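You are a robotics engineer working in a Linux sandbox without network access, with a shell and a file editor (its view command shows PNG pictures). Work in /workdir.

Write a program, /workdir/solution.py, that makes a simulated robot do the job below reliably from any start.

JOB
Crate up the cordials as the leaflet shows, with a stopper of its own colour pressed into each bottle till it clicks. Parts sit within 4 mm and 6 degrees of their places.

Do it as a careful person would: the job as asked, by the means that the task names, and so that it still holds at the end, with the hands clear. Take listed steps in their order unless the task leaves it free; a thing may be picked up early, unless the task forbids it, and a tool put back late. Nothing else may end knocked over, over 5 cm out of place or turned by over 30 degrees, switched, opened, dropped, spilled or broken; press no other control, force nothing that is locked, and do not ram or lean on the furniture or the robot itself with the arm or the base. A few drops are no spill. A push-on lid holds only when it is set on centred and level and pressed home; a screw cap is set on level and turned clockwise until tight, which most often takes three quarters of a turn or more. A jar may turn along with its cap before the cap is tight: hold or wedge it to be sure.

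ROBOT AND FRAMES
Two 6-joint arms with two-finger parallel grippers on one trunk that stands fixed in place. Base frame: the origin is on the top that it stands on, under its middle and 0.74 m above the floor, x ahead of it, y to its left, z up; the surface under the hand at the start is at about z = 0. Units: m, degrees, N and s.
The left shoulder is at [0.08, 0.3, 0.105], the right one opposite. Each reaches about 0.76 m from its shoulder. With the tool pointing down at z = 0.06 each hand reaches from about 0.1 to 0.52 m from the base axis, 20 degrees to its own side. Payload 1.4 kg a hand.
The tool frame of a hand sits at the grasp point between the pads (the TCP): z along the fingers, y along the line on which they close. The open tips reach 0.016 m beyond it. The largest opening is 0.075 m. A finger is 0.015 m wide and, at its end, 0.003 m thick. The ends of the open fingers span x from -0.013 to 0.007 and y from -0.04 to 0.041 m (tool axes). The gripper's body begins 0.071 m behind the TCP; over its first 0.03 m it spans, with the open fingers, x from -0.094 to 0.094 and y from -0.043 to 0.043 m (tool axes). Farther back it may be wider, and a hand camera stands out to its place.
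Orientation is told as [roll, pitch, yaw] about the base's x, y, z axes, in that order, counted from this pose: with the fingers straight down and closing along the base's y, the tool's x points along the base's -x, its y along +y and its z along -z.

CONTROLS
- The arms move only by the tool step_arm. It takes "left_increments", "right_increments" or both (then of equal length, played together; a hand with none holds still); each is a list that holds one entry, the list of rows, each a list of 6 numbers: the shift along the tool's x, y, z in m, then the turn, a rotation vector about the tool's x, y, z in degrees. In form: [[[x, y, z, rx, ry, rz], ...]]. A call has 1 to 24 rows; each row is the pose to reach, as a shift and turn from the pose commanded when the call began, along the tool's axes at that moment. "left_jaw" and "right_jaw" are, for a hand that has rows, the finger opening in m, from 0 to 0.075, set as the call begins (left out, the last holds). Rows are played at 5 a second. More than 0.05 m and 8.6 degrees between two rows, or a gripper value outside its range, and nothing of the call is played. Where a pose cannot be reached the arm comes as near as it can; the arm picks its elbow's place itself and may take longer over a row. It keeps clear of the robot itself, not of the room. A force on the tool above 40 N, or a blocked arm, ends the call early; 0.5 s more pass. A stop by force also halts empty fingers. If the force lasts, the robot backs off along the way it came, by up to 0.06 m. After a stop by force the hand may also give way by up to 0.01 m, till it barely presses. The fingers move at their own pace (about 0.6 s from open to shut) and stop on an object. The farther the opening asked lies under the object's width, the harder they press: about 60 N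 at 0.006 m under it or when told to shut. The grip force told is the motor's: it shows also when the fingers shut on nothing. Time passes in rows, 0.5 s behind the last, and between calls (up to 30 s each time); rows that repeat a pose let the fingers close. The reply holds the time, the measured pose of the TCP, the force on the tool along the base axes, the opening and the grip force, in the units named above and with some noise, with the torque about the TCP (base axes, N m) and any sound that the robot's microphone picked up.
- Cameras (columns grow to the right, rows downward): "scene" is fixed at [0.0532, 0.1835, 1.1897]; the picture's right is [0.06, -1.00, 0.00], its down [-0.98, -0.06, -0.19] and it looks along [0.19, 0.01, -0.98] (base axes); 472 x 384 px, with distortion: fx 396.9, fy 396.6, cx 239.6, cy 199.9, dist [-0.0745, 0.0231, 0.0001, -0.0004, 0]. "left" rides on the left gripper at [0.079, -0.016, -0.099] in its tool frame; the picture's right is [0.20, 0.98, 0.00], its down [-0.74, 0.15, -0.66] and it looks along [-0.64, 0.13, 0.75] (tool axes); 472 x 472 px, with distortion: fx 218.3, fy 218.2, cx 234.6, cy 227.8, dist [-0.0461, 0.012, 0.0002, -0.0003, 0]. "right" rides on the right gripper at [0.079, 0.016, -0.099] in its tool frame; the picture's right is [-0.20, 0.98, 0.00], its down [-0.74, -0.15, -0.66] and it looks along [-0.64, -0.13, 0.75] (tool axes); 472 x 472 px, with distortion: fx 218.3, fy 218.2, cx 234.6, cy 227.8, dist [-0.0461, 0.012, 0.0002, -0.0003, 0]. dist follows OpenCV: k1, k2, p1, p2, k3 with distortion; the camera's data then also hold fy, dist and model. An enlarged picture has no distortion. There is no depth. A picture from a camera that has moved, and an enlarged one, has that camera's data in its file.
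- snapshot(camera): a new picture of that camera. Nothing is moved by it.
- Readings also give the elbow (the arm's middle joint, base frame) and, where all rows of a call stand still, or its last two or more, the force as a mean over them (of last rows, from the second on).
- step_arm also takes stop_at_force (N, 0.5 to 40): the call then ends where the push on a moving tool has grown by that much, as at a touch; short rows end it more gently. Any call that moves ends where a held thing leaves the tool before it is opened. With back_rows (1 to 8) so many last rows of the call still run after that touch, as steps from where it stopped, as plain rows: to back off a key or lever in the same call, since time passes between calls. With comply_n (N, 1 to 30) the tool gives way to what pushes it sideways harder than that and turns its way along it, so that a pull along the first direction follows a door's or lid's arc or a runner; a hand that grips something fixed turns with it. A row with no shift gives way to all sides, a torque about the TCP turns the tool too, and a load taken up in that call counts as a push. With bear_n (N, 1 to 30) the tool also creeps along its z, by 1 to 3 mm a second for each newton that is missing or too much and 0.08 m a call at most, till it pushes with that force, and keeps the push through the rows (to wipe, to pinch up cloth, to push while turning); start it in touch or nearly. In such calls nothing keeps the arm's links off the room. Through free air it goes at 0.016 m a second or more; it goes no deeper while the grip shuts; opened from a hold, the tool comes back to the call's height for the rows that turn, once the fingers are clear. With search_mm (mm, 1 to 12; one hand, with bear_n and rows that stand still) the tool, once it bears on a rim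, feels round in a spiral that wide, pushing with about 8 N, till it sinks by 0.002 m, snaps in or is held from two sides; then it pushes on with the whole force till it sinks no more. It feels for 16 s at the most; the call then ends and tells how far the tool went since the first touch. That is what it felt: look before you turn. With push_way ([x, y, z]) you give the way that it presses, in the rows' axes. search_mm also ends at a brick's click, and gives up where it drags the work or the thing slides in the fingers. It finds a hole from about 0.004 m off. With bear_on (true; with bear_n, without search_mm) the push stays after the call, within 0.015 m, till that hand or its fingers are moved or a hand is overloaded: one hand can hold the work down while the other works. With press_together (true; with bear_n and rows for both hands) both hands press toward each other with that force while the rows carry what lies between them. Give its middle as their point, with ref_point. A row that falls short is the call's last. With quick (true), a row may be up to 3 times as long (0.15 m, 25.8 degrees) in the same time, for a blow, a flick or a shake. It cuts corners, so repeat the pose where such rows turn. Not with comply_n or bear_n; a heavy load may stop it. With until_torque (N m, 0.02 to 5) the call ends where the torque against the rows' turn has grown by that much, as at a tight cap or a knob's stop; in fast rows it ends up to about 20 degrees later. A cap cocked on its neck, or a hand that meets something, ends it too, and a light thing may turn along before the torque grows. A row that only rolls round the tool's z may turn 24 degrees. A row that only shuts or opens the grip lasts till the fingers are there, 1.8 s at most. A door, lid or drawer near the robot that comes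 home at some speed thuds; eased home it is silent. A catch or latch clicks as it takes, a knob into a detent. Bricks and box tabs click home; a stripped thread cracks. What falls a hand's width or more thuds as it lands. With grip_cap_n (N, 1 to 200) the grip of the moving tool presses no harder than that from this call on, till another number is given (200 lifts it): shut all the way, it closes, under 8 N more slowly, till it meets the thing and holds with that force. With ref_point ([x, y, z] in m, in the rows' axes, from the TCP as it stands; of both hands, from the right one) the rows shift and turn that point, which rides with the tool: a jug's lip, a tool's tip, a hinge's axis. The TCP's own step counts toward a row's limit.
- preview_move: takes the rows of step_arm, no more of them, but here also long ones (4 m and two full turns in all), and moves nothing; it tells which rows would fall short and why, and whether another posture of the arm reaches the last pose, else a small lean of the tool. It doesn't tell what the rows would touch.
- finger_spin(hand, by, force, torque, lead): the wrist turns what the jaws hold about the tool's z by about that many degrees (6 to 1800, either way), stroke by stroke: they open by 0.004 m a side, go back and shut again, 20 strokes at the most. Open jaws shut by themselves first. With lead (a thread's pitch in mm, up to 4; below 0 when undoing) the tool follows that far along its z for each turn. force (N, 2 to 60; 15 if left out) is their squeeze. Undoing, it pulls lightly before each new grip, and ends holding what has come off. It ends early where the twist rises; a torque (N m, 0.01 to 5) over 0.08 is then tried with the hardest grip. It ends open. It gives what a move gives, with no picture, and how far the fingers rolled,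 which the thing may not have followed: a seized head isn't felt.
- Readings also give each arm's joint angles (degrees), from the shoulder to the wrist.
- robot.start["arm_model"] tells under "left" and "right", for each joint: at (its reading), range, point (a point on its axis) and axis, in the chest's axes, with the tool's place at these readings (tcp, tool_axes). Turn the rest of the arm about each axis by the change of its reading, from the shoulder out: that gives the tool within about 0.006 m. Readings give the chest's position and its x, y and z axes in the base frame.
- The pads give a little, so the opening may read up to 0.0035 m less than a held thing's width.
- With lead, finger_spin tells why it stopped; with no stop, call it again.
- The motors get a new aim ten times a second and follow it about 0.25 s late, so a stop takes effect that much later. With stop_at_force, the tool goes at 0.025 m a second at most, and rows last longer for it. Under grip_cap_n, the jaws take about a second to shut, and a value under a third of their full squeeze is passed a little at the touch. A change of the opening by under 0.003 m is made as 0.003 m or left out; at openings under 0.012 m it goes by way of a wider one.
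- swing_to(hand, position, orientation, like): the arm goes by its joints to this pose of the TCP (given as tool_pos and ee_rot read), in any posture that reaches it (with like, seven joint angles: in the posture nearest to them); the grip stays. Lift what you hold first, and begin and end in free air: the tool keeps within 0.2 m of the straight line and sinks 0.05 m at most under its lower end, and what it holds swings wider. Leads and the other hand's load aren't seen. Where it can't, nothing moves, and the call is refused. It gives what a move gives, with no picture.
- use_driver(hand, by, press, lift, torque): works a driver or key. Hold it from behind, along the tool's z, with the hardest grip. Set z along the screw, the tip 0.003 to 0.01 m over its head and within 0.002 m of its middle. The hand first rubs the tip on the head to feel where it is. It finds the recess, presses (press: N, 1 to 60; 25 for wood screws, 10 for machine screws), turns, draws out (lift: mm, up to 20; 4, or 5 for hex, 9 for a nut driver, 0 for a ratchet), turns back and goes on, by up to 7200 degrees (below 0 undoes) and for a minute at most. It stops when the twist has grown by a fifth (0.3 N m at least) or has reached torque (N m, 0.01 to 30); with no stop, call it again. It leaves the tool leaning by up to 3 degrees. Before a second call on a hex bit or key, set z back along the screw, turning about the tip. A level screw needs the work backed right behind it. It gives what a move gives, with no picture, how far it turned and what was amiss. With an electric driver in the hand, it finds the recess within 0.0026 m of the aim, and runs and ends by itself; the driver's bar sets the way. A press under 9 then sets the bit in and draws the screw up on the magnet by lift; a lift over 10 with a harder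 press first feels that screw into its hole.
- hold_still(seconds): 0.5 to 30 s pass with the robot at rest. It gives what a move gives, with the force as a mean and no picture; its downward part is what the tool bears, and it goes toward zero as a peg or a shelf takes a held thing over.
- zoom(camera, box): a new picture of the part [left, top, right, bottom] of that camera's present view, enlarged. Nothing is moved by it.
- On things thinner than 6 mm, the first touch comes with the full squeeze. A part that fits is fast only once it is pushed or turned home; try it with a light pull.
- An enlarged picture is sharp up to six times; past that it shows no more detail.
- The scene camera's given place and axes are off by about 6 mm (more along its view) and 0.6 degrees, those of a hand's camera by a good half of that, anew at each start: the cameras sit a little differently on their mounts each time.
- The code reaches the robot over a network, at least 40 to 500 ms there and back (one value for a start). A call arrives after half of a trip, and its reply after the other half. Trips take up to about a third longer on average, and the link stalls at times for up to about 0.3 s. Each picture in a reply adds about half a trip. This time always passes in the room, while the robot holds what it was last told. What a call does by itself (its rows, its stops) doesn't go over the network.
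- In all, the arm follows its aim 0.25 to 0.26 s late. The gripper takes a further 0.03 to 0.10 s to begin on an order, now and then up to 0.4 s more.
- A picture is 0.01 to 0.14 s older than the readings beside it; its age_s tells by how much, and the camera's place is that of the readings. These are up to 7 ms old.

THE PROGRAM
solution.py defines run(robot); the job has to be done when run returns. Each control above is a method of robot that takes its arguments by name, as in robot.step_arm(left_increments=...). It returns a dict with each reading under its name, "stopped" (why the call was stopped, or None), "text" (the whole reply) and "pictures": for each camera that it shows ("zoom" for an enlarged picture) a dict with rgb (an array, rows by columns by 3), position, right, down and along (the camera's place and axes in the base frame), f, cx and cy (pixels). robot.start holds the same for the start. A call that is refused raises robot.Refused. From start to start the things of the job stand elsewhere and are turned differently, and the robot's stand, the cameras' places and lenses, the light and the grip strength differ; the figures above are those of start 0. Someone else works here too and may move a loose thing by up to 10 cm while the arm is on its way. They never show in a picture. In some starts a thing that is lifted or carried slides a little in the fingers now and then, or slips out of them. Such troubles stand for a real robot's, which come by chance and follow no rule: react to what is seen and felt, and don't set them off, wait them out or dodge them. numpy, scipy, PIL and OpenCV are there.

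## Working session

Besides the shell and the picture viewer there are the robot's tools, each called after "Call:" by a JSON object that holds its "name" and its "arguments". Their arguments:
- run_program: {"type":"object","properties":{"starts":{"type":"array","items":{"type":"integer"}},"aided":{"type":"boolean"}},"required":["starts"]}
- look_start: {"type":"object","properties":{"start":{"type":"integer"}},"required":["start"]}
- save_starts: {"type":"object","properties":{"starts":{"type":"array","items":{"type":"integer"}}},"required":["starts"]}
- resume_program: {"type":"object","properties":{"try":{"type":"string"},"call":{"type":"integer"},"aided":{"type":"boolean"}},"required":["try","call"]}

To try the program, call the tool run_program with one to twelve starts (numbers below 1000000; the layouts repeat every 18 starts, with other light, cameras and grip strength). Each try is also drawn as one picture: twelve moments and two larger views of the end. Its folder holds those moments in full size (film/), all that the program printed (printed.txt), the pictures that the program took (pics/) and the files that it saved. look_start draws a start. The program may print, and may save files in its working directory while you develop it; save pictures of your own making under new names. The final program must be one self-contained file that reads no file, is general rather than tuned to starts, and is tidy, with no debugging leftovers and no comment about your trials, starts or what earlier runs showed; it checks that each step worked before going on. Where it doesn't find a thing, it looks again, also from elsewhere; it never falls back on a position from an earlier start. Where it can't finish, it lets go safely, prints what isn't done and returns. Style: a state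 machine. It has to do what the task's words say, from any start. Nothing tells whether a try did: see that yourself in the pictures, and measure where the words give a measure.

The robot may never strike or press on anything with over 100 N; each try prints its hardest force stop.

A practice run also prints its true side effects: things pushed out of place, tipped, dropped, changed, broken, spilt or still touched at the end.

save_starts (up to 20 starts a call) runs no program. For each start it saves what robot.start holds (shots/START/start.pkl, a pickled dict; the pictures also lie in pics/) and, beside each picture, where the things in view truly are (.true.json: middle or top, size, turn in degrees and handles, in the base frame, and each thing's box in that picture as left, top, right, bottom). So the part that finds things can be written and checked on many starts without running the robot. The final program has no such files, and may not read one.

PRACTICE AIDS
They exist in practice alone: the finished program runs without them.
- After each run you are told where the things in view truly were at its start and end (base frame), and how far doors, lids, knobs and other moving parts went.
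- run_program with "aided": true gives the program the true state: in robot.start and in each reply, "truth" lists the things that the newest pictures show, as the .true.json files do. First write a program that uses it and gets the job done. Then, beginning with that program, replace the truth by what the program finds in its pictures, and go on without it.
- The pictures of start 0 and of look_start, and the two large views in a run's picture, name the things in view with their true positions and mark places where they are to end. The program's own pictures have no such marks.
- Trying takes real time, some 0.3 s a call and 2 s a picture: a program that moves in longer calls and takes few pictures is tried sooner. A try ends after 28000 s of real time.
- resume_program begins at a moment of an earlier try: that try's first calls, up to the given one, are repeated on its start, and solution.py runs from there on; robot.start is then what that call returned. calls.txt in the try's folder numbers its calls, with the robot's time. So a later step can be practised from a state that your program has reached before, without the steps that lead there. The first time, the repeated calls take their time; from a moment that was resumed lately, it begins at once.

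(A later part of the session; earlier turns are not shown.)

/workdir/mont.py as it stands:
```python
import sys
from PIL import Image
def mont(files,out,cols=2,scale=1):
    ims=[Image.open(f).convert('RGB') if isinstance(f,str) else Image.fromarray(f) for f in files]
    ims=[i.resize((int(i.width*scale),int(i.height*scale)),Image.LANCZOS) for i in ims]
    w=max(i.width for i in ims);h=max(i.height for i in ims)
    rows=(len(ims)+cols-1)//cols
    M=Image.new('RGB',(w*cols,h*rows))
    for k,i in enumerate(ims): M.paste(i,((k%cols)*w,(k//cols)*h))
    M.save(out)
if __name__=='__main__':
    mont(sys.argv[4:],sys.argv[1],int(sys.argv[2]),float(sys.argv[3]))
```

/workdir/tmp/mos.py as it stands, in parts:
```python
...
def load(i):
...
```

```bash
cd /workdir; cat src/survey.py; cat tmp/mos.py tmp/sv.py tmp/recorder.py build.py
```

```text
from rig import *

# ---------------------------------------------------------------- finding things in a view

TABLE = np.array([[0.0, 0.8], [-0.72, 0.72]])
TABLE_POINTS = corners(np.arange(0.06, 0.77, 0.03), np.arange(-0.66, 0.67, 0.03), [0.0])


def stitched(tiles):
    """One view from enlarged parts of the same camera's picture."""
    focal = tiles[0].focal[0]
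    low = np.min([-tile.centre * focal / tile.focal for tile in tiles], 0)
    high = np.max([(tile.size - 1 - tile.centre) * focal / tile.focal for tile in tiles], 0)
    width, height = (high - low).astype(int)
    rgb = np.zeros((height, width, 3), np.uint8)
    for tile in tiles:
        scale = focal / tile.focal[0]
        shift = np.c_[scale * np.eye(2), -tile.centre * scale - low]
        cv2.warpAffine(tile.rgb, shift, (width, height), rgb, cv2.INTER_LINEAR, cv2.BORDER_TRANSPARENT)
    return View({"rgb": rgb, "f": focal, "cx": -low[0], "cy": -low[1]}, tiles[0].camera)


class Cover:
    """The pixels of a view that show neither the robot nor a thing that was struck out."""

    def __init__(self, view, balls):
        self.view, self.back = view, inv(view.camera()[0])
        self.open = view.rgb.any(2).astype(np.uint8)
        Y = apply(self.back, balls[:, :3])
        for uv, y, radius in zip(view.project(Y), Y, balls[:, 3]):
            if y[2] > max(radius, 0.4 * norm(y)):
                size = view.focal[0] * (radius + 0.004) * norm(y) / y[2] ** 2
                cv2.circle(self.open, (int(uv[0]), int(uv[1])), int(size), 0, -1)

    def strike(self, thing, grown=0.004):
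        for solid in thing.shape.solids:
            Y = apply(self.back @ thing.pose, solid.corners + grown * unit(solid.corners - solid.corners.mean(0)))
            Y = Y[Y[:, 2] > 0.02]
            if len(Y) > 2:
                uv = np.clip(self.view.project(Y), -5000, 5000).astype(np.int32)
                cv2.fillConvexPoly(self.open, cv2.convexHull(uv), 0)

    def at(self, image, uv):
        u, v = np.moveaxis(np.clip(uv + 0.5, 0, self.view.size - 1).astype(int), -1, 0)
        return image[v, u]

    def sample(self, image, uv):
        """Values of an image at the pixels uv; zero where these are covered or outside."""
        return self.at(image, uv) * self.at(self.open, uv) * self.view.shows(uv)


class Paints(Cover):
    """Finds bottles and stoppers by their colours, which are told against that of the table's wood."""

    def __init__(self, view, balls):
        super().__init__(view, balls)
        log = cv2.GaussianBlur(np.log(view.rgb.astype(np.float32) + 10), (0, 0), 0.8)
        Y = apply(self.back, TABLE_POINTS)
        uv = view.project(Y[Y[:, 2] > 0.05])
        uv = uv[self.sample(self.open, uv) > 0].astype(int)
        table = log[uv[:, 1], uv[:, 0]] if len(uv) > 20 else log.reshape(-1, 3)[::50]
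        red, green, blue = np.moveaxis(log - np.median(table, 0), -1, 0)
        yellow = (green - blue) - 1.3 * (red - green)
        reddish, dark = np.minimum(-yellow - 0.42, red - green), -0.25 - red - 0.7 * (green - blue + 0.4)
        white = np.minimum(np.minimum(blue - red - 0.22, red + 0.7), 0.35 - np.abs(yellow))
        maps = {"apple": yellow - 0.3, "plum": np.minimum(reddish, dark), "rhubarb": np.minimum(reddish, 0.12 - dark)}
        self.maps = {paint: np.clip(np.maximum(values, np.minimum(white, 0)) / 0.1, -1, 1) for paint, values in maps.items()}
        self.maps["white"] = np.clip(white / 0.1, -1, 1)

    def judge(self, thing, poses):
        """For each pose: the area of the thing's paint that the view bears out, and the area that should show."""
        patches, M = thing.shape.patches, self.back @ poses
        Y = apply(M, patches[:, :3])
        normals = patches[:, 3:6] @ np.swapaxes(M[:, :3, :3], 1, 2)
        areas = np.maximum(-(normals * unit(Y)).sum(-1), 0) * (Y[..., 2] > 0.03) + 1e-12
        uv, colour, whole = self.view.project(Y), self.maps[thing.flavour], areas.sum(1)
        values = np.where(patches[:, 6] > 0, self.sample(self.maps["white"], uv), self.sample(colour, uv))
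        middle = np.einsum("np,npi->ni", areas, uv) / whole[:, None]
        scatter = np.einsum("np,npi,npj->nij", areas / whole[:, None], uv - middle[:, None], uv - middle[:, None])
        ring = circle(3.2, 0, np.arange(12) * np.pi / 6)[:, :2]
        halo = middle[:, None] + ring @ np.swapaxes(np.linalg.cholesky(scatter + 0.1 * np.eye(2)), 1, 2)
        spill = np.maximum(2 * self.sample(colour, halo), self.sample(self.maps["white"], halo) / 2).clip(0).mean(1)
        return (areas * values).sum(1) - spill * whole, whole

    def agreement(self, thing, things, balls):
        """The share of a thing's paint that is in sight, and how far that part matches, from -1 to 1."""
        patches, eye = thing.shape.patches, inv(self.back)[:3, 3]
        X = apply(thing.pose, patches[:, :3])
        areas = np.maximum((patches[:, 3:6] @ thing.pose[:3, :3].T * unit(eye - X)).sum(1), 0)
        uv = self.view.project(apply(self.back, X))
        others = [other for other in things if other is not thing]
        seen = areas * ~hidden(eye, X, others, balls) * self.view.shows(uv) * (apply(self.back, X)[:, 2] > 0.03)
        values = np.where(patches[:, 6] > 0, *(self.at(self.maps[paint], uv) for paint in ("white", thing.flavour)))
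        return seen.sum() / areas.sum(), seen @ values / (seen.sum() + 1e-12)

    def search(self, thing, rest, rng):
        """The best pose for a thing that rests in this way, with the two areas for it."""
        v, u = np.nonzero((self.maps[thing.flavour] > 0.5) & (self.open > 0))
        count, lying = 900, rest[2, 2] ** 2 < 0.99
        if len(u) < 12:
            return None
        pick, eye = rng.integers(len(u), size=count), inv(self.back)[:3, 3]
        rays, yaws = self.view.rays(np.c_[u[pick], v[pick]]), rng.uniform(-np.pi, np.pi, count) * lying
        points = apply(rest, rng.choice(thing.shape.patches[thing.shape.patches[:, 6] == 0, :3], count))
        points = (turn(2, yaws)[:, :3, :3] @ points[..., None])[..., 0]
        places = eye + rays * ((points[:, 2] - eye[2]) / np.minimum(rays[:, 2], -1e-3))[:, None] - points
        tries = np.c_[places[:, :2], yaws]
        for size in thing.shape.radius * np.array([0.3, 0.15, 0.08, 0.04, 0]):
            tries = tries[((tries[:, :2] > TABLE[:, 0]) & (tries[:, :2] < TABLE[:, 1])).all(1)]
            if not len(tries):
                return None
            shown, whole = self.judge(thing, flat_pose(*tries.T) @ rest)
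            order = np.argsort(-shown)[:25]
            best, areas = tries[order], (shown[order[0]], whole[order[0]])
            noise = rng.normal(size=(200, 3)) * size * [1, 1, 2 * lying / thing.shape.radius]
            tries = np.r_[best, best[(len(best) * rng.random(200) ** 2).astype(int)] + noise]
        return (flat_pose(*best[0]) @ rest, *areas)


class Marks:
    """Finds wooden things and the leaflet by their level edges, on a map of the table for each height."""
    CELL, BINS = 0.003, 24

    def __init__(self, paints):
        self.paints, self.view, self.levels, self.channels = paints, paints.view, {}, {}
        self.axes = [np.arange(low - 0.24, high + 0.24, self.CELL / 2) for low, high in TABLE]

    def pixels(self, z):
        """Where each place of the map lies in the view, and whether it can be seen."""
        Y = apply(self.paints.back, np.stack(np.broadcast_arrays(self.axes[0][:, None], self.axes[1], z), -1))
        uv = self.view.project(Y).astype(np.float32)
        return uv, cv2.erode(self.paints.sample(self.paints.open, uv) * (Y[..., 2] > 0.05), np.ones((5, 5)))

    def level(self, z, change):
        if (z, change) not in self.levels:
            uv, seen = self.pixels(z)
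            image = cv2.remap(self.view.log @ np.float32(change), uv, None, cv2.INTER_LINEAR)
            image = cv2.GaussianBlur(image, (0, 0), 0.7) - cv2.GaussianBlur(image, (0, 0), 3)
            self.levels[z, change] = (*np.gradient(image), seen)
        return self.levels[z, change]

    def paper(self, z):
        if z not in self.channels:
            uv, seen = self.pixels(z)
            white = cv2.blur(self.paints.at(self.paints.maps["white"], uv), (13, 13))
            self.channels[z] = np.where(seen, np.clip(white + 0.7, 0, 1), np.float32(0.3))[::2, ::2].copy()
        return self.channels[z]

    def channel(self, z, change, way):
        """How well each place shows an edge that faces this way."""
        if not any(change):
            return np.maximum(*(self.channel(z, tuple(LIGHTER), (way + k) % self.BINS) for k in (0, self.BINS // 2)))
        if (z, change, way) not in self.channels:
            (gx, gy, seen), angle = self.level(z, change), 2 * np.pi * way / self.BINS
            c, s = np.float32([np.cos(angle), np.sin(angle)])
            slope = np.maximum(gx * c + gy * s - 1.5 * np.abs(gy * c - gx * s), 0)
            merit = np.where(seen, cv2.dilate(slope / (slope + 0.03), np.ones((3, 3))), np.float32(0.2))
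            self.channels[z, change, way] = merit[::2, ::2].copy()
        return self.channels[z, change, way]

    def search(self, marks, count=4):
        """The best few poses for a set of edge samples."""
        found, pad = [], round(0.24 / self.CELL)
        rows, columns = ((TABLE[:, 1] - TABLE[:, 0]) / self.CELL).astype(int) - 1
        step = 0.006 / norm(marks[:, :2]).max()
        for yaw in np.arange(-np.pi, np.pi, step):
            T, total = turn(2, yaw), np.zeros((rows, columns), np.float32)
            cells = np.round(apply(T, marks[:, :3])[:, :2] / self.CELL).astype(int) + pad
            across = apply(T, np.where(marks[:, 9:].any(1)[:, None], marks[:, 6:9], np.cross(UP, marks[:, 3:6])))
            ways = np.round(np.arctan2(across[:, 1], across[:, 0]) * self.BINS / 2 / np.pi).astype(int) % self.BINS
            for (i, j), way, mark in zip(cells, ways, marks):
                z = round(mark[2], 3)
                merit = self.channel(z, tuple(mark[9:]), way) if mark[3:6].any() else self.paper(z)
                total += merit[i:i + rows, j:j + columns]
            cell = np.unravel_index(total.argmax(), total.shape)
            found.append((total[cell] / len(marks), flat_pose(*(TABLE[:, 0] + self.CELL * np.array(cell)), yaw)))
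        best = []
        for merit, T in sorted(found, key=lambda entry: -entry[0]):
            if all(np.abs(T - other).max() > 0.2 or norm((T - other)[:3, 3]) > 0.02 for _, other in best):
                best.append((merit, T))
        return best[:count]


class Survey:
    """The things of the job, and the search for those whose places are not known."""

    def __init__(self, rig):
        self.rig, belief = rig, rig.belief
        self.leaflet, self.crate, self.rack, self.block = self.furniture = [
            Thing(belief, shape.__name__.lower(), shape()) for shape in (Leaflet, Crate, Rack, Block)]
        self.dividers = [Thing(belief, "long divider", Divider(0.171, (-Crate.row, Crate.row), True))]
        self.dividers += [Thing(belief, "short divider", Divider(0.112, (0,), False)) for _ in range(2)]
        for divider, y in zip(self.dividers, (Rack.pitch, 0, -Rack.pitch)):
            divider.put(pose((0, y, Rack.floor)), spread([0.002, 0.0005, 0.0002], np.radians([1, 0.1, 0.3])), self.rack)
        self.bottles = [Thing(belief, "bottle", Bottle(flavour), flavour) for flavour in HUES for _ in range(2)]
        self.stoppers = [Thing(belief, "stopper", Stopper(flavour), flavour) for flavour in HUES for _ in range(2)]
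        rig.things = self.furniture + self.dividers + self.bottles + self.stoppers

    def missing(self):
        return [thing for thing in self.rig.things if not thing.found]

    def family(self, thing):
        return [other for other in self.rig.things if other.found and other.rides_on(thing)]

    def whole_scene(self):
        """The scene camera's view of the table, put together from enlarged parts."""
        lens = self.rig.lenses["scene"]
        middles = [lens.size * (u, v) for u in (0.2, 0.5, 0.8) for v in (0.2, 0.5, 0.8)]
        uv = lens.pixels(TABLE_POINTS)
        return stitched([self.rig.picture("scene", middle, 0.2 * lens.size[0]) for middle in middles
                         if (np.abs(uv - middle) < 0.17 * lens.size).all(1).any()])

    @staticmethod
    def doubt(T, shift):
        """Sigmas for a thing that stands or lies on the table."""
        if T[2, 2] > 0.9:
            return spread([shift, shift, 0.0001], np.radians([0.05, 0.05, 2]))
        return spread([shift, shift, 0.0007], np.radians([3, 3, 10]))

    def trial(self, thing, T, view):
        """Fits a guess to the view and takes it back. Returns the samples borne out, their share, and the pose."""
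        belief = self.rig.belief
        kept = belief.values(), belief.covariance.copy(), thing.bearer, thing.found
        thing.put(T, self.doubt(T, 0.003))
        trust = np.concatenate([outline.trust for outline in self.rig.fit(view, self.family(thing)).values()] + [[0]])
        values, belief.covariance, thing.bearer, thing.found = kept
        belief.shift(values, np.zeros(Belief.SIZE))
        return trust.sum(), trust.mean(), T

    def accept(self, thing, T, view):
        """Takes a guess, which tells nothing about the camera that it was made with."""
        covariance = self.rig.belief.covariance.copy()
        thing.put(T, self.doubt(T, 0.003))
        self.rig.fit(view, self.family(thing))
        self.rig.belief.covariance = covariance
        thing.put(thing.pose, self.doubt(T, 0.04))
        self.rig.fit(view, self.family(thing), search=False)

    def vacant(self, thing, T):
        """Whether nothing known stands where the thing's middle would be."""
        middle = apply(T, UP * thing.shape.height / 2)[None]
        return all(other.shape.distance(apply(inv(other.pose), middle))[0] > 0 and norm(other.middle - middle[0]) > 0.02
                   for other in self.rig.known() if other is not thing)

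    def find_furniture(self, thing, marks):
        edges = thing.shape.marks(0.02)
        for divider in self.dividers:
            if divider.bearer is thing:
                M = divider.place.value
                edges += [np.c_[apply(M, e[:, :3]), e[:, 3:6] @ M[:3, :3].T, e[:, 6:9] @ M[:3, :3].T, e[:, 9:]]
                          for e in divider.shape.marks(0.015)[::2]]
        edges = np.concatenate(edges)
        edges[:, 2] = np.round(edges[:, 2] / 0.002) * 0.002
        guesses = [T for merit, T in marks.search(edges) if merit > 0.6 and self.vacant(thing, T)]
        trials = [self.trial(thing, T, marks.view) for T in guesses]
        trials = [trial for trial in trials if trial[0] > 25 and trial[1] > 0.5]
        if trials:
            self.accept(thing, max(trials, key=lambda trial: trial[0])[2], marks.view)

    def guesses(self, thing, paints):
        """Poses in which the thing may rest, each with the area of paint that speaks for it."""
        found = [paints.search(thing, rest, self.rig.rng) for rest in thing.shape.rests]
        return [(shown * (1 if T[2, 2] > 0.9 else 0.85), T) for T, shown, whole in filter(None, found)
                if shown > 0.4 * whole and self.vacant(thing, T)]

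    def find_painted(self, things, paints):
        """Finds missing bottles or stoppers, the most telling first."""
        best = {}
        while True:
            wanted = {thing.flavour: thing for thing in things if not thing.found}
            for flavour in sorted(wanted.keys() - best.keys()):
                best[flavour] = max(self.guesses(wanted[flavour], paints), key=lambda guess: guess[0], default=(0, None))
            flavour = max(wanted, key=lambda name: best[name][0], default=None)
            if flavour is None or not best[flavour][0]:
                return
            thing, T = wanted[flavour], best.pop(flavour)[1]
            if self.vacant(thing, T):
                self.accept(thing, T, paints.view)
                paints.strike(thing)

    def search(self, view):
        """Looks for all that is missing in a view."""
        paints = Paints(view, self.rig.balls())
        marks = Marks(paints)
        for thing in self.furniture:
            if not thing.found:
                self.find_furniture(thing, marks)
        for thing in self.rig.known():
            if thing.flavour or thing is self.leaflet:
                paints.strike(thing)
        for things in (self.bottles, self.stoppers):
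            self.find_painted(things, paints)
from dev import *
from rig import *
def load(i):
    R=Replay(f'00[89]_start{i}'); rig=Rig(R); views=[]; balls=[]
    for k,(n,kw,r) in enumerate(R.log):
        if k==0: continue
        if 'left_tool_pos' in r:
            for a in rig.arms.values(): a.read(r)
        if n in('snapshot','zoom'):
            p=list(R.reply(k)['pictures'].values())[0]; views.append(View(p,rig.scene.mounted)); balls.append(rig.balls())
    return rig,views,balls
if __name__=='__main__':
    ims=[]
    for i in map(int,sys.argv[1:]):
        rig,views,balls=load(i)
        xs=np.arange(.85,-.08,-.0016);ys=np.arange(.72,-.75,-.0016)
        X=np.stack(np.broadcast_arrays(xs[:,None],ys[None],0.03),-1); im=np.zeros(X.shape[:2]+(3,),np.uint8)
        for v in views[:10]:
            uv=v.pixels(X.reshape(-1,3)).reshape(*X.shape[:2],2).astype(np.float32); m=v.shows(uv,2)
            im[m]=cv2.remap(v.rgb,uv,None,cv2.INTER_LINEAR)[m]
        ims.append(im)
    col([row(ims[k:k+2],None) for k in range(0,len(ims),2)],'tmp/a.png')
def mosaic(tiles):
    f=tiles[0].focal[0]
    lo=np.min([(-t.centre)*f/t.focal for t in tiles],0); hi=np.max([(t.size-1-t.centre)*f/t.focal for t in tiles],0)
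    w,h=(hi-lo).astype(int); rgb=np.zeros((h,w,3),np.uint8)
    for t in tiles:
        s=f/t.focal[0]; M=np.c_[s*np.eye(2),-t.centre*s-lo]
        cv2.warpAffine(t.rgb,M,(w,h),rgb,cv2.INTER_LINEAR,cv2.BORDER_TRANSPARENT)
    return View(dict(rgb=rgb,f=f,cx=-lo[0],cy=-lo[1]),tiles[0].camera)
LAY=pickle.load(open('/workdir/tmp/layouts.pkl','rb'))
def true_things(rig,i):
    for x in LAY[i]:
        n=x['name'];c=x['centre'];T=flat_pose(c[0],c[1],x['yaw']*DEG,x['foot_top_z'][0]);sg=spread([.0005,.0005,.0001],[.001,.001,.01]);B=rig.belief
        if x['tilt']>10: continue
        if 'crate' in n: t=Thing(B,'crate',Crate())
        elif 'long' in n: t=Thing(B,'long divider',Divider(.171,(-.0295,.0295),True));sg[3:5]=.02
        elif 'short' in n: t=Thing(B,'short divider',Divider(.112,(0,),False));sg[3:5]=.02
        elif 'bottle' in n: t=Thing(B,'bottle',Bottle(FLAV[n.split()[0]]),FLAV[n.split()[0]])
        elif 'stopper' in n and 'block' not in n: t=Thing(B,'stopper',Stopper(FLAV[n.split()[0]]),FLAV[n.split()[0]])
        else: continue
        t.put(T,sg); rig.things.append(t)
from dev import *
sys.path.insert(0,'tmp')
from mos import *
from survey import *
import time
def tname(x):
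    n=x['name'].split(); return {'crate':'crate','rack':'rack','block':'block','leaflet':'leaflet'}.get(n[-1]) or (x['name'] if n[-1]=='divider' else FLAV[n[0]]+' '+n[-1])
def compare(rig,i):
    out=[]
    for t in rig.things:
        xs=[x for x in LAY[i] if tname(x)==t.name]
        if not t.known: out.append('MISS '+t.name); continue
        if not xs: continue
        x=min(xs,key=lambda x:norm(x['centre']-t.middle)); e=norm(x['centre']-t.middle)*1e3
        if e>22 or abs(tilt_of(t.pose)/DEG-x['tilt'])>10 or x['tilt']>10: out.append('%s e%.0f tilt %.0f/%.0f az %.0f/%.0f'%(t.name,e,tilt_of(t.pose)/DEG,x['tilt'],np.arctan2(t.pose[1,2],t.pose[0,2])/DEG,x['yaw']))
    return out
if __name__=='__main__':
  for i in map(int,sys.argv[1:]) if sys.argv[1:] else range(18):
    rig,views,balls=load(i); S=Survey(rig); rig.balls=lambda: balls[0]; v=stitched(views[1:10]); t0=time.time(); S.search(v)
    print(i,'%.1fs'%(time.time()-t0),compare(rig,i),'leaf',S.leaflet.pose[:2,3].round(2))


# ---- dev recorder
import pickle as _pickle, time as _time, traceback as _tb
class _Rec:
    def __init__(s, robot):
        s._r = robot; s.start = robot.start; s.Refused = robot.Refused; s.log = [('start', {}, robot.start)]
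    def __getattr__(s, name):
        def f(**kw):
            try: r = getattr(s._r, name)(**kw)
            except s.Refused as e:
                s.log.append((name, kw, str(e))); raise
            c = dict(r); c['pictures'] = {k: {a: b for a, b in p.items() if a != 'rgb'} for k, p in r.get('pictures', {}).items()}
            s.log.append((name, kw, c)); return r
        return f
_run = run
def run(robot):
    r = _Rec(robot); t = _time.process_time()
    try: _run(r)
    except Exception: _tb.print_exc(file=__import__('sys').stdout)
    finally:
        _pickle.dump(r.log, open('rec.pkl', 'wb')); print('calls', len(r.log), 'cpu %.0f' % (_time.process_time() - t))
import sys,re
mods=sys.argv[1].split(',') if len(sys.argv)>1 and sys.argv[1] else None
order='geom kin shapes belief vision space rig survey plan job'.split()
files=[f'src/{m}.py' for m in (mods or order)]+sys.argv[2:]
out=''
for f in files:
    s=open(f).read()
    s=re.sub(r'^from (%s) import \*\n+'%'|'.join(order),'',s,flags=re.M)
    out+=('\n\n' if out else '')+s.strip('\n')+'\n'
open('solution.py','w').write(out); print(len(out.splitlines()),'lines')
```

```bash
cd /workdir; cat dev.py; ls . tmp runs* 2>/dev/null | head -100; ./py - <<'E'
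import pickle
L=pickle.load(open('tmp/layouts.pkl','rb'))
for i in range(18):
    print(i,' '.join('%s(%.2f,%.2f%s)'%(''.join(w[0] for w in x['name'].split()[:2]) if 'crate' not in x['name'] else 'CR',x['centre'][0],x['centre'][1],(',y%d'%x['yaw'] if 'crate' in x['name'] or 'long' in x['name'] else '')+(',T%d'%x['tilt'] if x['tilt']>10 else '')) for x in L[i] if 'short' not in x['name']))
E
```

```text
import sys;sys.path.insert(0,'/workdir/src')
import numpy as np, cv2, pickle, json, glob
from scipy.spatial.transform import Rotation as Rot
from mont import mont
np.set_printoptions(precision=4,suppress=True,linewidth=170)
def camR(p):
    R=np.array([p['right'],p['down'],p['along']]).T
    u,_,vt=np.linalg.svd(R); return u@vt
def proj(p,X,R=None,t=None):
    R=camR(p) if R is None else R; t=np.array(p['position']) if t is None else t
    Y=(np.atleast_2d(X)-t)@R
    z=np.maximum(Y[:,2],1e-3);x=Y[:,0]/z;y=Y[:,1]/z
    if p.get('dist') is not None:
        k1,k2,p1,p2,_=p['dist']; r2=np.minimum(x*x+y*y,3); d=1+k1*r2+k2*r2*r2
        x,y=x*d+2*p1*x*y+p2*(r2+2*x*x),y*d+p1*(r2+2*y*y)+2*p2*x*y
    return np.c_[p['f']*x+p['cx'],p.get('fy',p['f'])*y+p['cy']]
def Rz(d):
    return Rot.from_euler('z',d,degrees=True).as_matrix()
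def box_edges(c,size,yaw):
    s=np.array(size)/2; V=np.array([[i,j,k] for i in(-1,1) for j in(-1,1) for k in(-1,1)])*s
    V=V@Rz(yaw).T+c
    return [(V[a],V[b]) for a in range(8) for b in range(a) if bin(a^b).count('1')==1]
def draw(img,p,segs,col=(0,255,0),R=None,t=None,sc=1):
    for a,b in segs:
        X=a+np.linspace(0,1,12)[:,None]*(b-a)
        uv=(proj(p,X,R,t)+0.5)*sc-0.5
        if np.abs(uv).max()<5000: cv2.polylines(img,[np.round(uv*16).astype(np.int32)],False,col,1,cv2.LINE_AA,4)
def circle(c,r,n=16):
    a=np.linspace(0,2*np.pi,n+1); P=np.c_[r*np.cos(a),r*np.sin(a),0*a]+c
    return list(zip(P[:-1],P[1:]))
def truth(i):
    T={}
    for c in ['scene','left','right']:
        for x in json.load(open(f'/workdir/shots/{i}/pics/000_{c}.true.json'))['things']:
            T[(x['name'],tuple(x['centre']))]=x
    return list(T.values())
def truth_segs(T):
    S=[]
    for x in T:
        c=np.array(x['centre'])
        if 'stopper' in x['name']: S+=circle([c[0],c[1],0.029],0.015)
        elif 'bottle' in x['name']: S+=circle([c[0],c[1],0.165],0.013)+circle([c[0],c[1],0.0],0.026)
        elif 'leaf' not in x['name']: S+=box_edges(c,x['size'],x['yaw'])
    return S
def pics(run):
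    log=pickle.load(open(glob.glob(f'/workdir/runs/{run}')[0]+'/log.pkl','rb')); out=[]; last=log[0][2]
    for n,kw,r in log:
        if 'left_tool_pos' in r: last=r
        if n=='start': continue
        for k,p in r['pictures'].items():
            p=dict(p); p['cam']=kw.get('camera',k); p['r']=last; p['zoom']=k=='zoom'; out.append(p)
    return log,out
def overlay(view,outlines,sc=2,r=1.0):
    from geom import inv
    im=cv2.resize(view.rgb,None,fx=sc,fy=sc,interpolation=cv2.INTER_CUBIC)
    C,J=view.camera()
    for o in outlines:
        o.linearise(C,J); o.match(1)
        for u,t in zip((o.uv+.5)*sc-.5,o.trust):
            cv2.circle(im,tuple(np.round(u*16).astype(int)),int(16*r),(0,255,0) if t>.4 else (0,80,255),-1,cv2.LINE_AA,4)
    return im
FLAV=dict(purple='plum',yellow='apple',pink='rhubarb',plum='plum',apple='apple',rhubarb='rhubarb')
def ortho(view,O,U,V,ur,vr,res=1e-4,grid=.005):
    us=np.arange(ur[0],ur[1],res);vs=np.arange(vr[1],vr[0],-res)
    X=np.array(O)+us[None,:,None]*np.array(U)+vs[:,None,None]*np.array(V)
    uv=view.pixels(X.reshape(-1,3)).reshape(len(vs),len(us),2).astype(np.float32)
    im=cv2.remap(view.rgb,uv,None,cv2.INTER_CUBIC); im=np.clip(im*1.25,0,255).astype(np.uint8); ov=im.copy()
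    for u in np.arange(np.ceil(ur[0]/grid),ur[1]/grid)*grid:
        x=int(round((u-ur[0])/res));cv2.line(ov,(x,0),(x,len(vs)),(0,255,255),1);cv2.putText(im,'%d'%round(u*1e3),(x+1,10),0,.35,(0,255,255))
    for v in np.arange(np.ceil(vr[0]/grid),vr[1]/grid)*grid:
        y=int(round((vr[1]-v)/res));cv2.line(ov,(0,y),(len(us),y),(0,255,255),1);cv2.putText(im,'%d'%round(v*1e3),(0,y-1),0,.35,(0,255,255))
    return cv2.addWeighted(im,.7,ov,.3,0)
def row(ims,out):
    h=max(i.shape[0] for i in ims);im=np.concatenate([np.pad(i,((0,h-i.shape[0]),(0,0),(0,0))) for i in ims],1)
    if out: cv2.imwrite(out,im[...,::-1])
    return im
def col(ims,out):
    w=max(i.shape[1] for i in ims);im=np.concatenate([np.pad(i,((0,0),(0,w-i.shape[1]),(0,0))) for i in ims],0)
    if out: cv2.imwrite(out,im[...,::-1])
    return im
def draw_balls(view,balls,sc=1,im=None):
    from geom import inv,apply
    im=cv2.resize(view.rgb,None,fx=sc,fy=sc,interpolation=cv2.INTER_CUBIC) if im is None else im
    Y=apply(inv(view.camera()[0]),balls[:,:3]);uv=(view.project(Y)+.5)*sc-.5
    for u,y,r in zip(uv,Y,balls[:,3]):
        if y[2]>.03 and abs(u).max()<3000: cv2.circle(im,tuple(np.round(u*16).astype(int)),int(16*sc*view.focal[0]*r/y[2]),(0,255,0),1,cv2.LINE_AA,4)
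    return im
class Replay:
    class Refused(Exception): pass
    def __init__(s,run,strict=True):
        s.dir=sorted(glob.glob(f'/workdir/runs/{run}'))[-1]; s.log=pickle.load(open(s.dir+'/rec.pkl','rb')); s.start=s.log[0][2]; s.k=0; s.strict=strict
        import os
        fs=sorted((f for f in glob.glob(s.dir+'/pics/*.png') if not os.path.basename(f).startswith('000_')),key=lambda f:int(os.path.basename(f).split('_')[0]))
        s.files=dict(zip([k for k,l in enumerate(s.log) if k and not isinstance(l[2],str) and l[2]['pictures']],fs))
    def reply(s,k):
        n,kw,r=s.log[k]
        if k==0: return r
        if isinstance(r,str): raise s.Refused(r)
        r=dict(r); r['pictures']={c:dict(p,rgb=np.ascontiguousarray(cv2.imread(s.files[k])[...,::-1])) for c,p in r['pictures'].items()}
        return r
    def __getattr__(s,name):
        def f(**kw):
            s.k+=1
            if s.k>=len(s.log): raise SystemExit('end of log')
            if s.log[s.k][0]!=name or kw.get('camera')!=s.log[s.k][1].get('camera'): raise SystemExit(f'diverged at {s.k}: {name} vs {s.log[s.k][0]}')
            return s.reply(s.k)
        return f
.:
build.py
dev.py
mont.py
pics
py
runs
shots
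solution.py
src
start0
tmp

runs:
002_start0
003_start3
004_start21
004_start3
004_start39
005_start3
006_start21
007_start14
007_start21
008_start0
008_start1
008_start2
008_start3
008_start4
008_start5
008_start6
008_start7
008_start8
009_start10
009_start11
009_start12
009_start13
009_start14
009_start15
009_start16
009_start17
009_start9
010_start3
010_start4
011_start1
012_start3

tmp:
004_start21.pkl
004_start3.pkl
004_start39.pkl
C005.pkl
a.png
b.png
ba.py
c.png
cal21.pkl
cal3.pkl
e1.py
e2.py
e3.py
e4.py
e5.py
e6.py
e7.py
e8.py
e9.py
ed.py
fr.npy
layouts.pkl
m2.py
m3.py
m4.py
meas.py
mos.py
recorder.py
reg.py
replay.py
sv.py
t.py
t2.py
0 CR(0.38,0.27,y179) ld(0.43,0.45,y-93) pc(0.21,-0.16) ac(0.10,0.02) rc(0.59,-0.04) rc(0.47,0.13) ac(0.27,-0.00) pc(0.39,-0.02) ps(0.45,-0.16) ys(0.58,0.25) ps(0.20,-0.06) ps(0.39,0.10) ys(0.49,0.40) ps(0.16,0.24)
1 CR(0.56,0.03,y-166) ld(0.41,0.42,y-65) ac(0.57,-0.12) rc(0.36,-0.27) rc(0.37,0.04) ac(0.13,-0.03) pc(0.48,-0.15) ys(0.35,0.22) ps(0.13,0.06) ps(0.35,-0.08) ys(0.34,0.17) ps(0.39,0.16) dr(0.36,0.40) l(0.62,0.46) sb(0.24,0.10) pc(0.26,-0.19) ps(0.16,-0.28)
2 CR(0.39,-0.07,y99) ld(0.44,0.30,y-70) pc(0.35,-0.46) ac(0.58,-0.14) rc(0.35,-0.26) rc(0.25,-0.20,T90) ac(0.45,-0.28) pc(0.14,-0.11) ps(0.45,0.09) ys(0.38,0.09) ps(0.57,0.04) ps(0.33,0.08) ys(0.18,-0.02) ps(0.13,0.10)
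3 CR(0.40,0.02,y-92) ld(0.38,0.26,y-99) pc(0.25,-0.40) ac(0.55,-0.35) rc(0.33,-0.35) rc(0.56,-0.08) ac(0.11,-0.15) pc(0.62,-0.22) ps(0.19,0.22) ys(0.20,0.02,T90) ps(0.42,-0.20) ps(0.33,-0.26) ys(0.15,0.05) ps(0.46,0.20)
4 CR(0.40,-0.12,y-123) ld(0.50,0.12,y-89) pc(0.22,-0.50) ac(0.40,-0.41) rc(0.54,-0.52) rc(0.54,-0.40) ac(0.23,-0.42) pc(0.34,-0.33) ps(0.28,0.12) ys(0.20,0.04,T90) ps(0.16,-0.01) ps(0.52,-0.33) ys(0.15,-0.24) ps(0.54,-0.17)
5 CR(0.42,0.13,y164) ld(0.47,0.35,y-112) pc(0.47,-0.31) ac(0.39,-0.20) rc(0.64,0.09) rc(0.15,-0.05) ac(0.43,-0.12) pc(0.28,-0.13) ps(0.24,-0.29) ys(0.15,0.34) ps(0.19,0.15,T63) ps(0.56,-0.13) ys(0.27,0.39) ps(0.34,-0.06)
6 CR(0.40,0.20,y-89) ld(0.40,0.51,y-91) pc(0.31,-0.14) ac(0.25,0.00) rc(0.34,0.04) rc(0.12,0.12) ac(0.16,-0.06) pc(0.52,0.15) ps(0.17,0.21) ys(0.61,0.24) ps(0.30,0.11) ps(0.47,0.06) ys(0.19,0.11) ps(0.40,0.38) dr(0.35,0.51)
7 CR(0.40,0.23,y-82) ld(0.44,0.50,y-72) pc(0.23,-0.01) ac(0.38,-0.22) rc(0.24,-0.19) rc(0.65,0.08) ac(0.11,-0.06) pc(0.36,-0.02) ps(0.18,0.31) ys(0.34,0.05) ps(0.17,0.08) ps(0.29,0.17,T64) ys(0.56,0.07) ps(0.55,0.14)
8 CR(0.42,-0.04,y-9) ld(0.26,0.20,y-29) pc(0.69,-0.36) ac(0.75,-0.15) rc(0.33,-0.44) rc(0.53,-0.18) ac(0.51,-0.32) pc(0.43,-0.47) ps(0.46,-0.22) ys(0.20,-0.02) ps(0.33,-0.30) ps(0.59,0.02) ys(0.11,-0.10) ps(0.16,0.03) l(0.36,0.35)
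9 CR(0.36,0.20,y-85) ld(0.46,0.51,y-70) pc(0.10,0.14) ac(0.38,-0.25) rc(0.11,-0.01) rc(0.32,0.03) ac(0.33,-0.15) pc(0.42,-0.10) ps(0.49,0.06) ys(0.18,0.22) ps(0.47,0.34) ps(0.26,0.41) ys(0.48,0.15) ps(0.53,0.26)
10 CR(0.36,0.01,y-77) ld(0.47,0.29,y-70) pc(0.39,-0.24) ac(0.20,-0.21) rc(0.58,-0.19) rc(0.55,-0.28) ac(0.56,-0.10) pc(0.33,-0.37) ps(0.24,-0.39) ys(0.21,0.29) ps(0.36,-0.13) ps(0.16,0.02) ys(0.28,-0.22) dr(0.42,0.27) sb(0.24,0.00) ps(0.20,0.22)
11 CR(0.40,0.11,y-163) ld(0.43,0.33,y-104) pc(0.32,-0.20) ac(0.57,-0.27) rc(0.40,-0.29) rc(0.16,-0.07) ac(0.34,-0.10) pc(0.54,-0.08) ps(0.31,-0.28) ys(0.17,0.17) ps(0.46,-0.04) ps(0.14,0.11) ys(0.24,-0.19) ps(0.50,0.33)
12 CR(0.38,-0.23,y-87) ld(0.35,0.05,y-125) pc(0.14,-0.55) ac(0.48,-0.52) rc(0.37,-0.53) rc(0.52,-0.41) ac(0.32,-0.41) pc(0.53,-0.23) ps(0.25,-0.44) ys(0.50,-0.32) ps(0.19,-0.16) ps(0.38,-0.63) ys(0.15,-0.47) ps(0.28,-0.18,T64) sb(0.24,-0.20) dr(0.31,0.08)
13 CR(0.40,-0.13,y-146) ld(0.47,0.19,y-75) pc(0.21,-0.38) ac(0.33,-0.52) rc(0.47,-0.42) rc(0.12,-0.17) ac(0.38,-0.31) pc(0.61,-0.27) ps(0.32,0.02) ys(0.20,0.01) ps(0.19,-0.15) ps(0.27,0.12) ys(0.18,-0.04) ps(0.41,0.02)
14 CR(0.41,0.01,y-92) ld(0.44,0.25,y-89) pc(0.18,-0.20) ac(0.38,-0.36) rc(0.34,-0.18) rc(0.24,-0.40) ac(0.14,-0.09) pc(0.55,-0.07) ps(0.15,0.09) ys(0.55,0.02) ps(0.23,0.25) ps(0.55,-0.17) ys(0.29,0.07) ps(0.28,0.15,T64)
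15 CR(0.36,-0.06,y-82) ld(0.37,0.17,y-93) pc(0.17,-0.43) ac(0.51,-0.33) rc(0.46,-0.23) rc(0.29,-0.49) ac(0.35,-0.29) pc(0.52,-0.15) ps(0.54,-0.24) ys(0.44,0.13) ps(0.10,0.05) ps(0.24,-0.07) ys(0.26,-0.30) ps(0.45,0.08) dr(0.32,0.17) l(0.61,0.17)
16 CR(0.35,-0.16,y-91) ld(0.49,0.08,y-89) pc(0.20,-0.53) ac(0.28,-0.63) rc(0.55,-0.38) rc(0.29,-0.46) ac(0.16,-0.18) pc(0.44,-0.55) ps(0.38,-0.35) ys(0.33,0.12) ps(0.32,-0.34) ps(0.38,-0.44) ys(0.35,-0.54) ps(0.48,-0.23)
17 CR(0.57,-0.20,y-59) ld(0.35,0.17,y-121) pc(0.18,-0.48) ac(0.44,-0.43) rc(0.20,-0.41) rc(0.32,-0.10) ac(0.34,-0.45) pc(0.17,-0.22) ps(0.38,-0.26) ys(0.16,-0.04) ps(0.41,-0.07) ps(0.35,-0.35) ys(0.20,0.03,T64) ps(0.41,-0.16)
```

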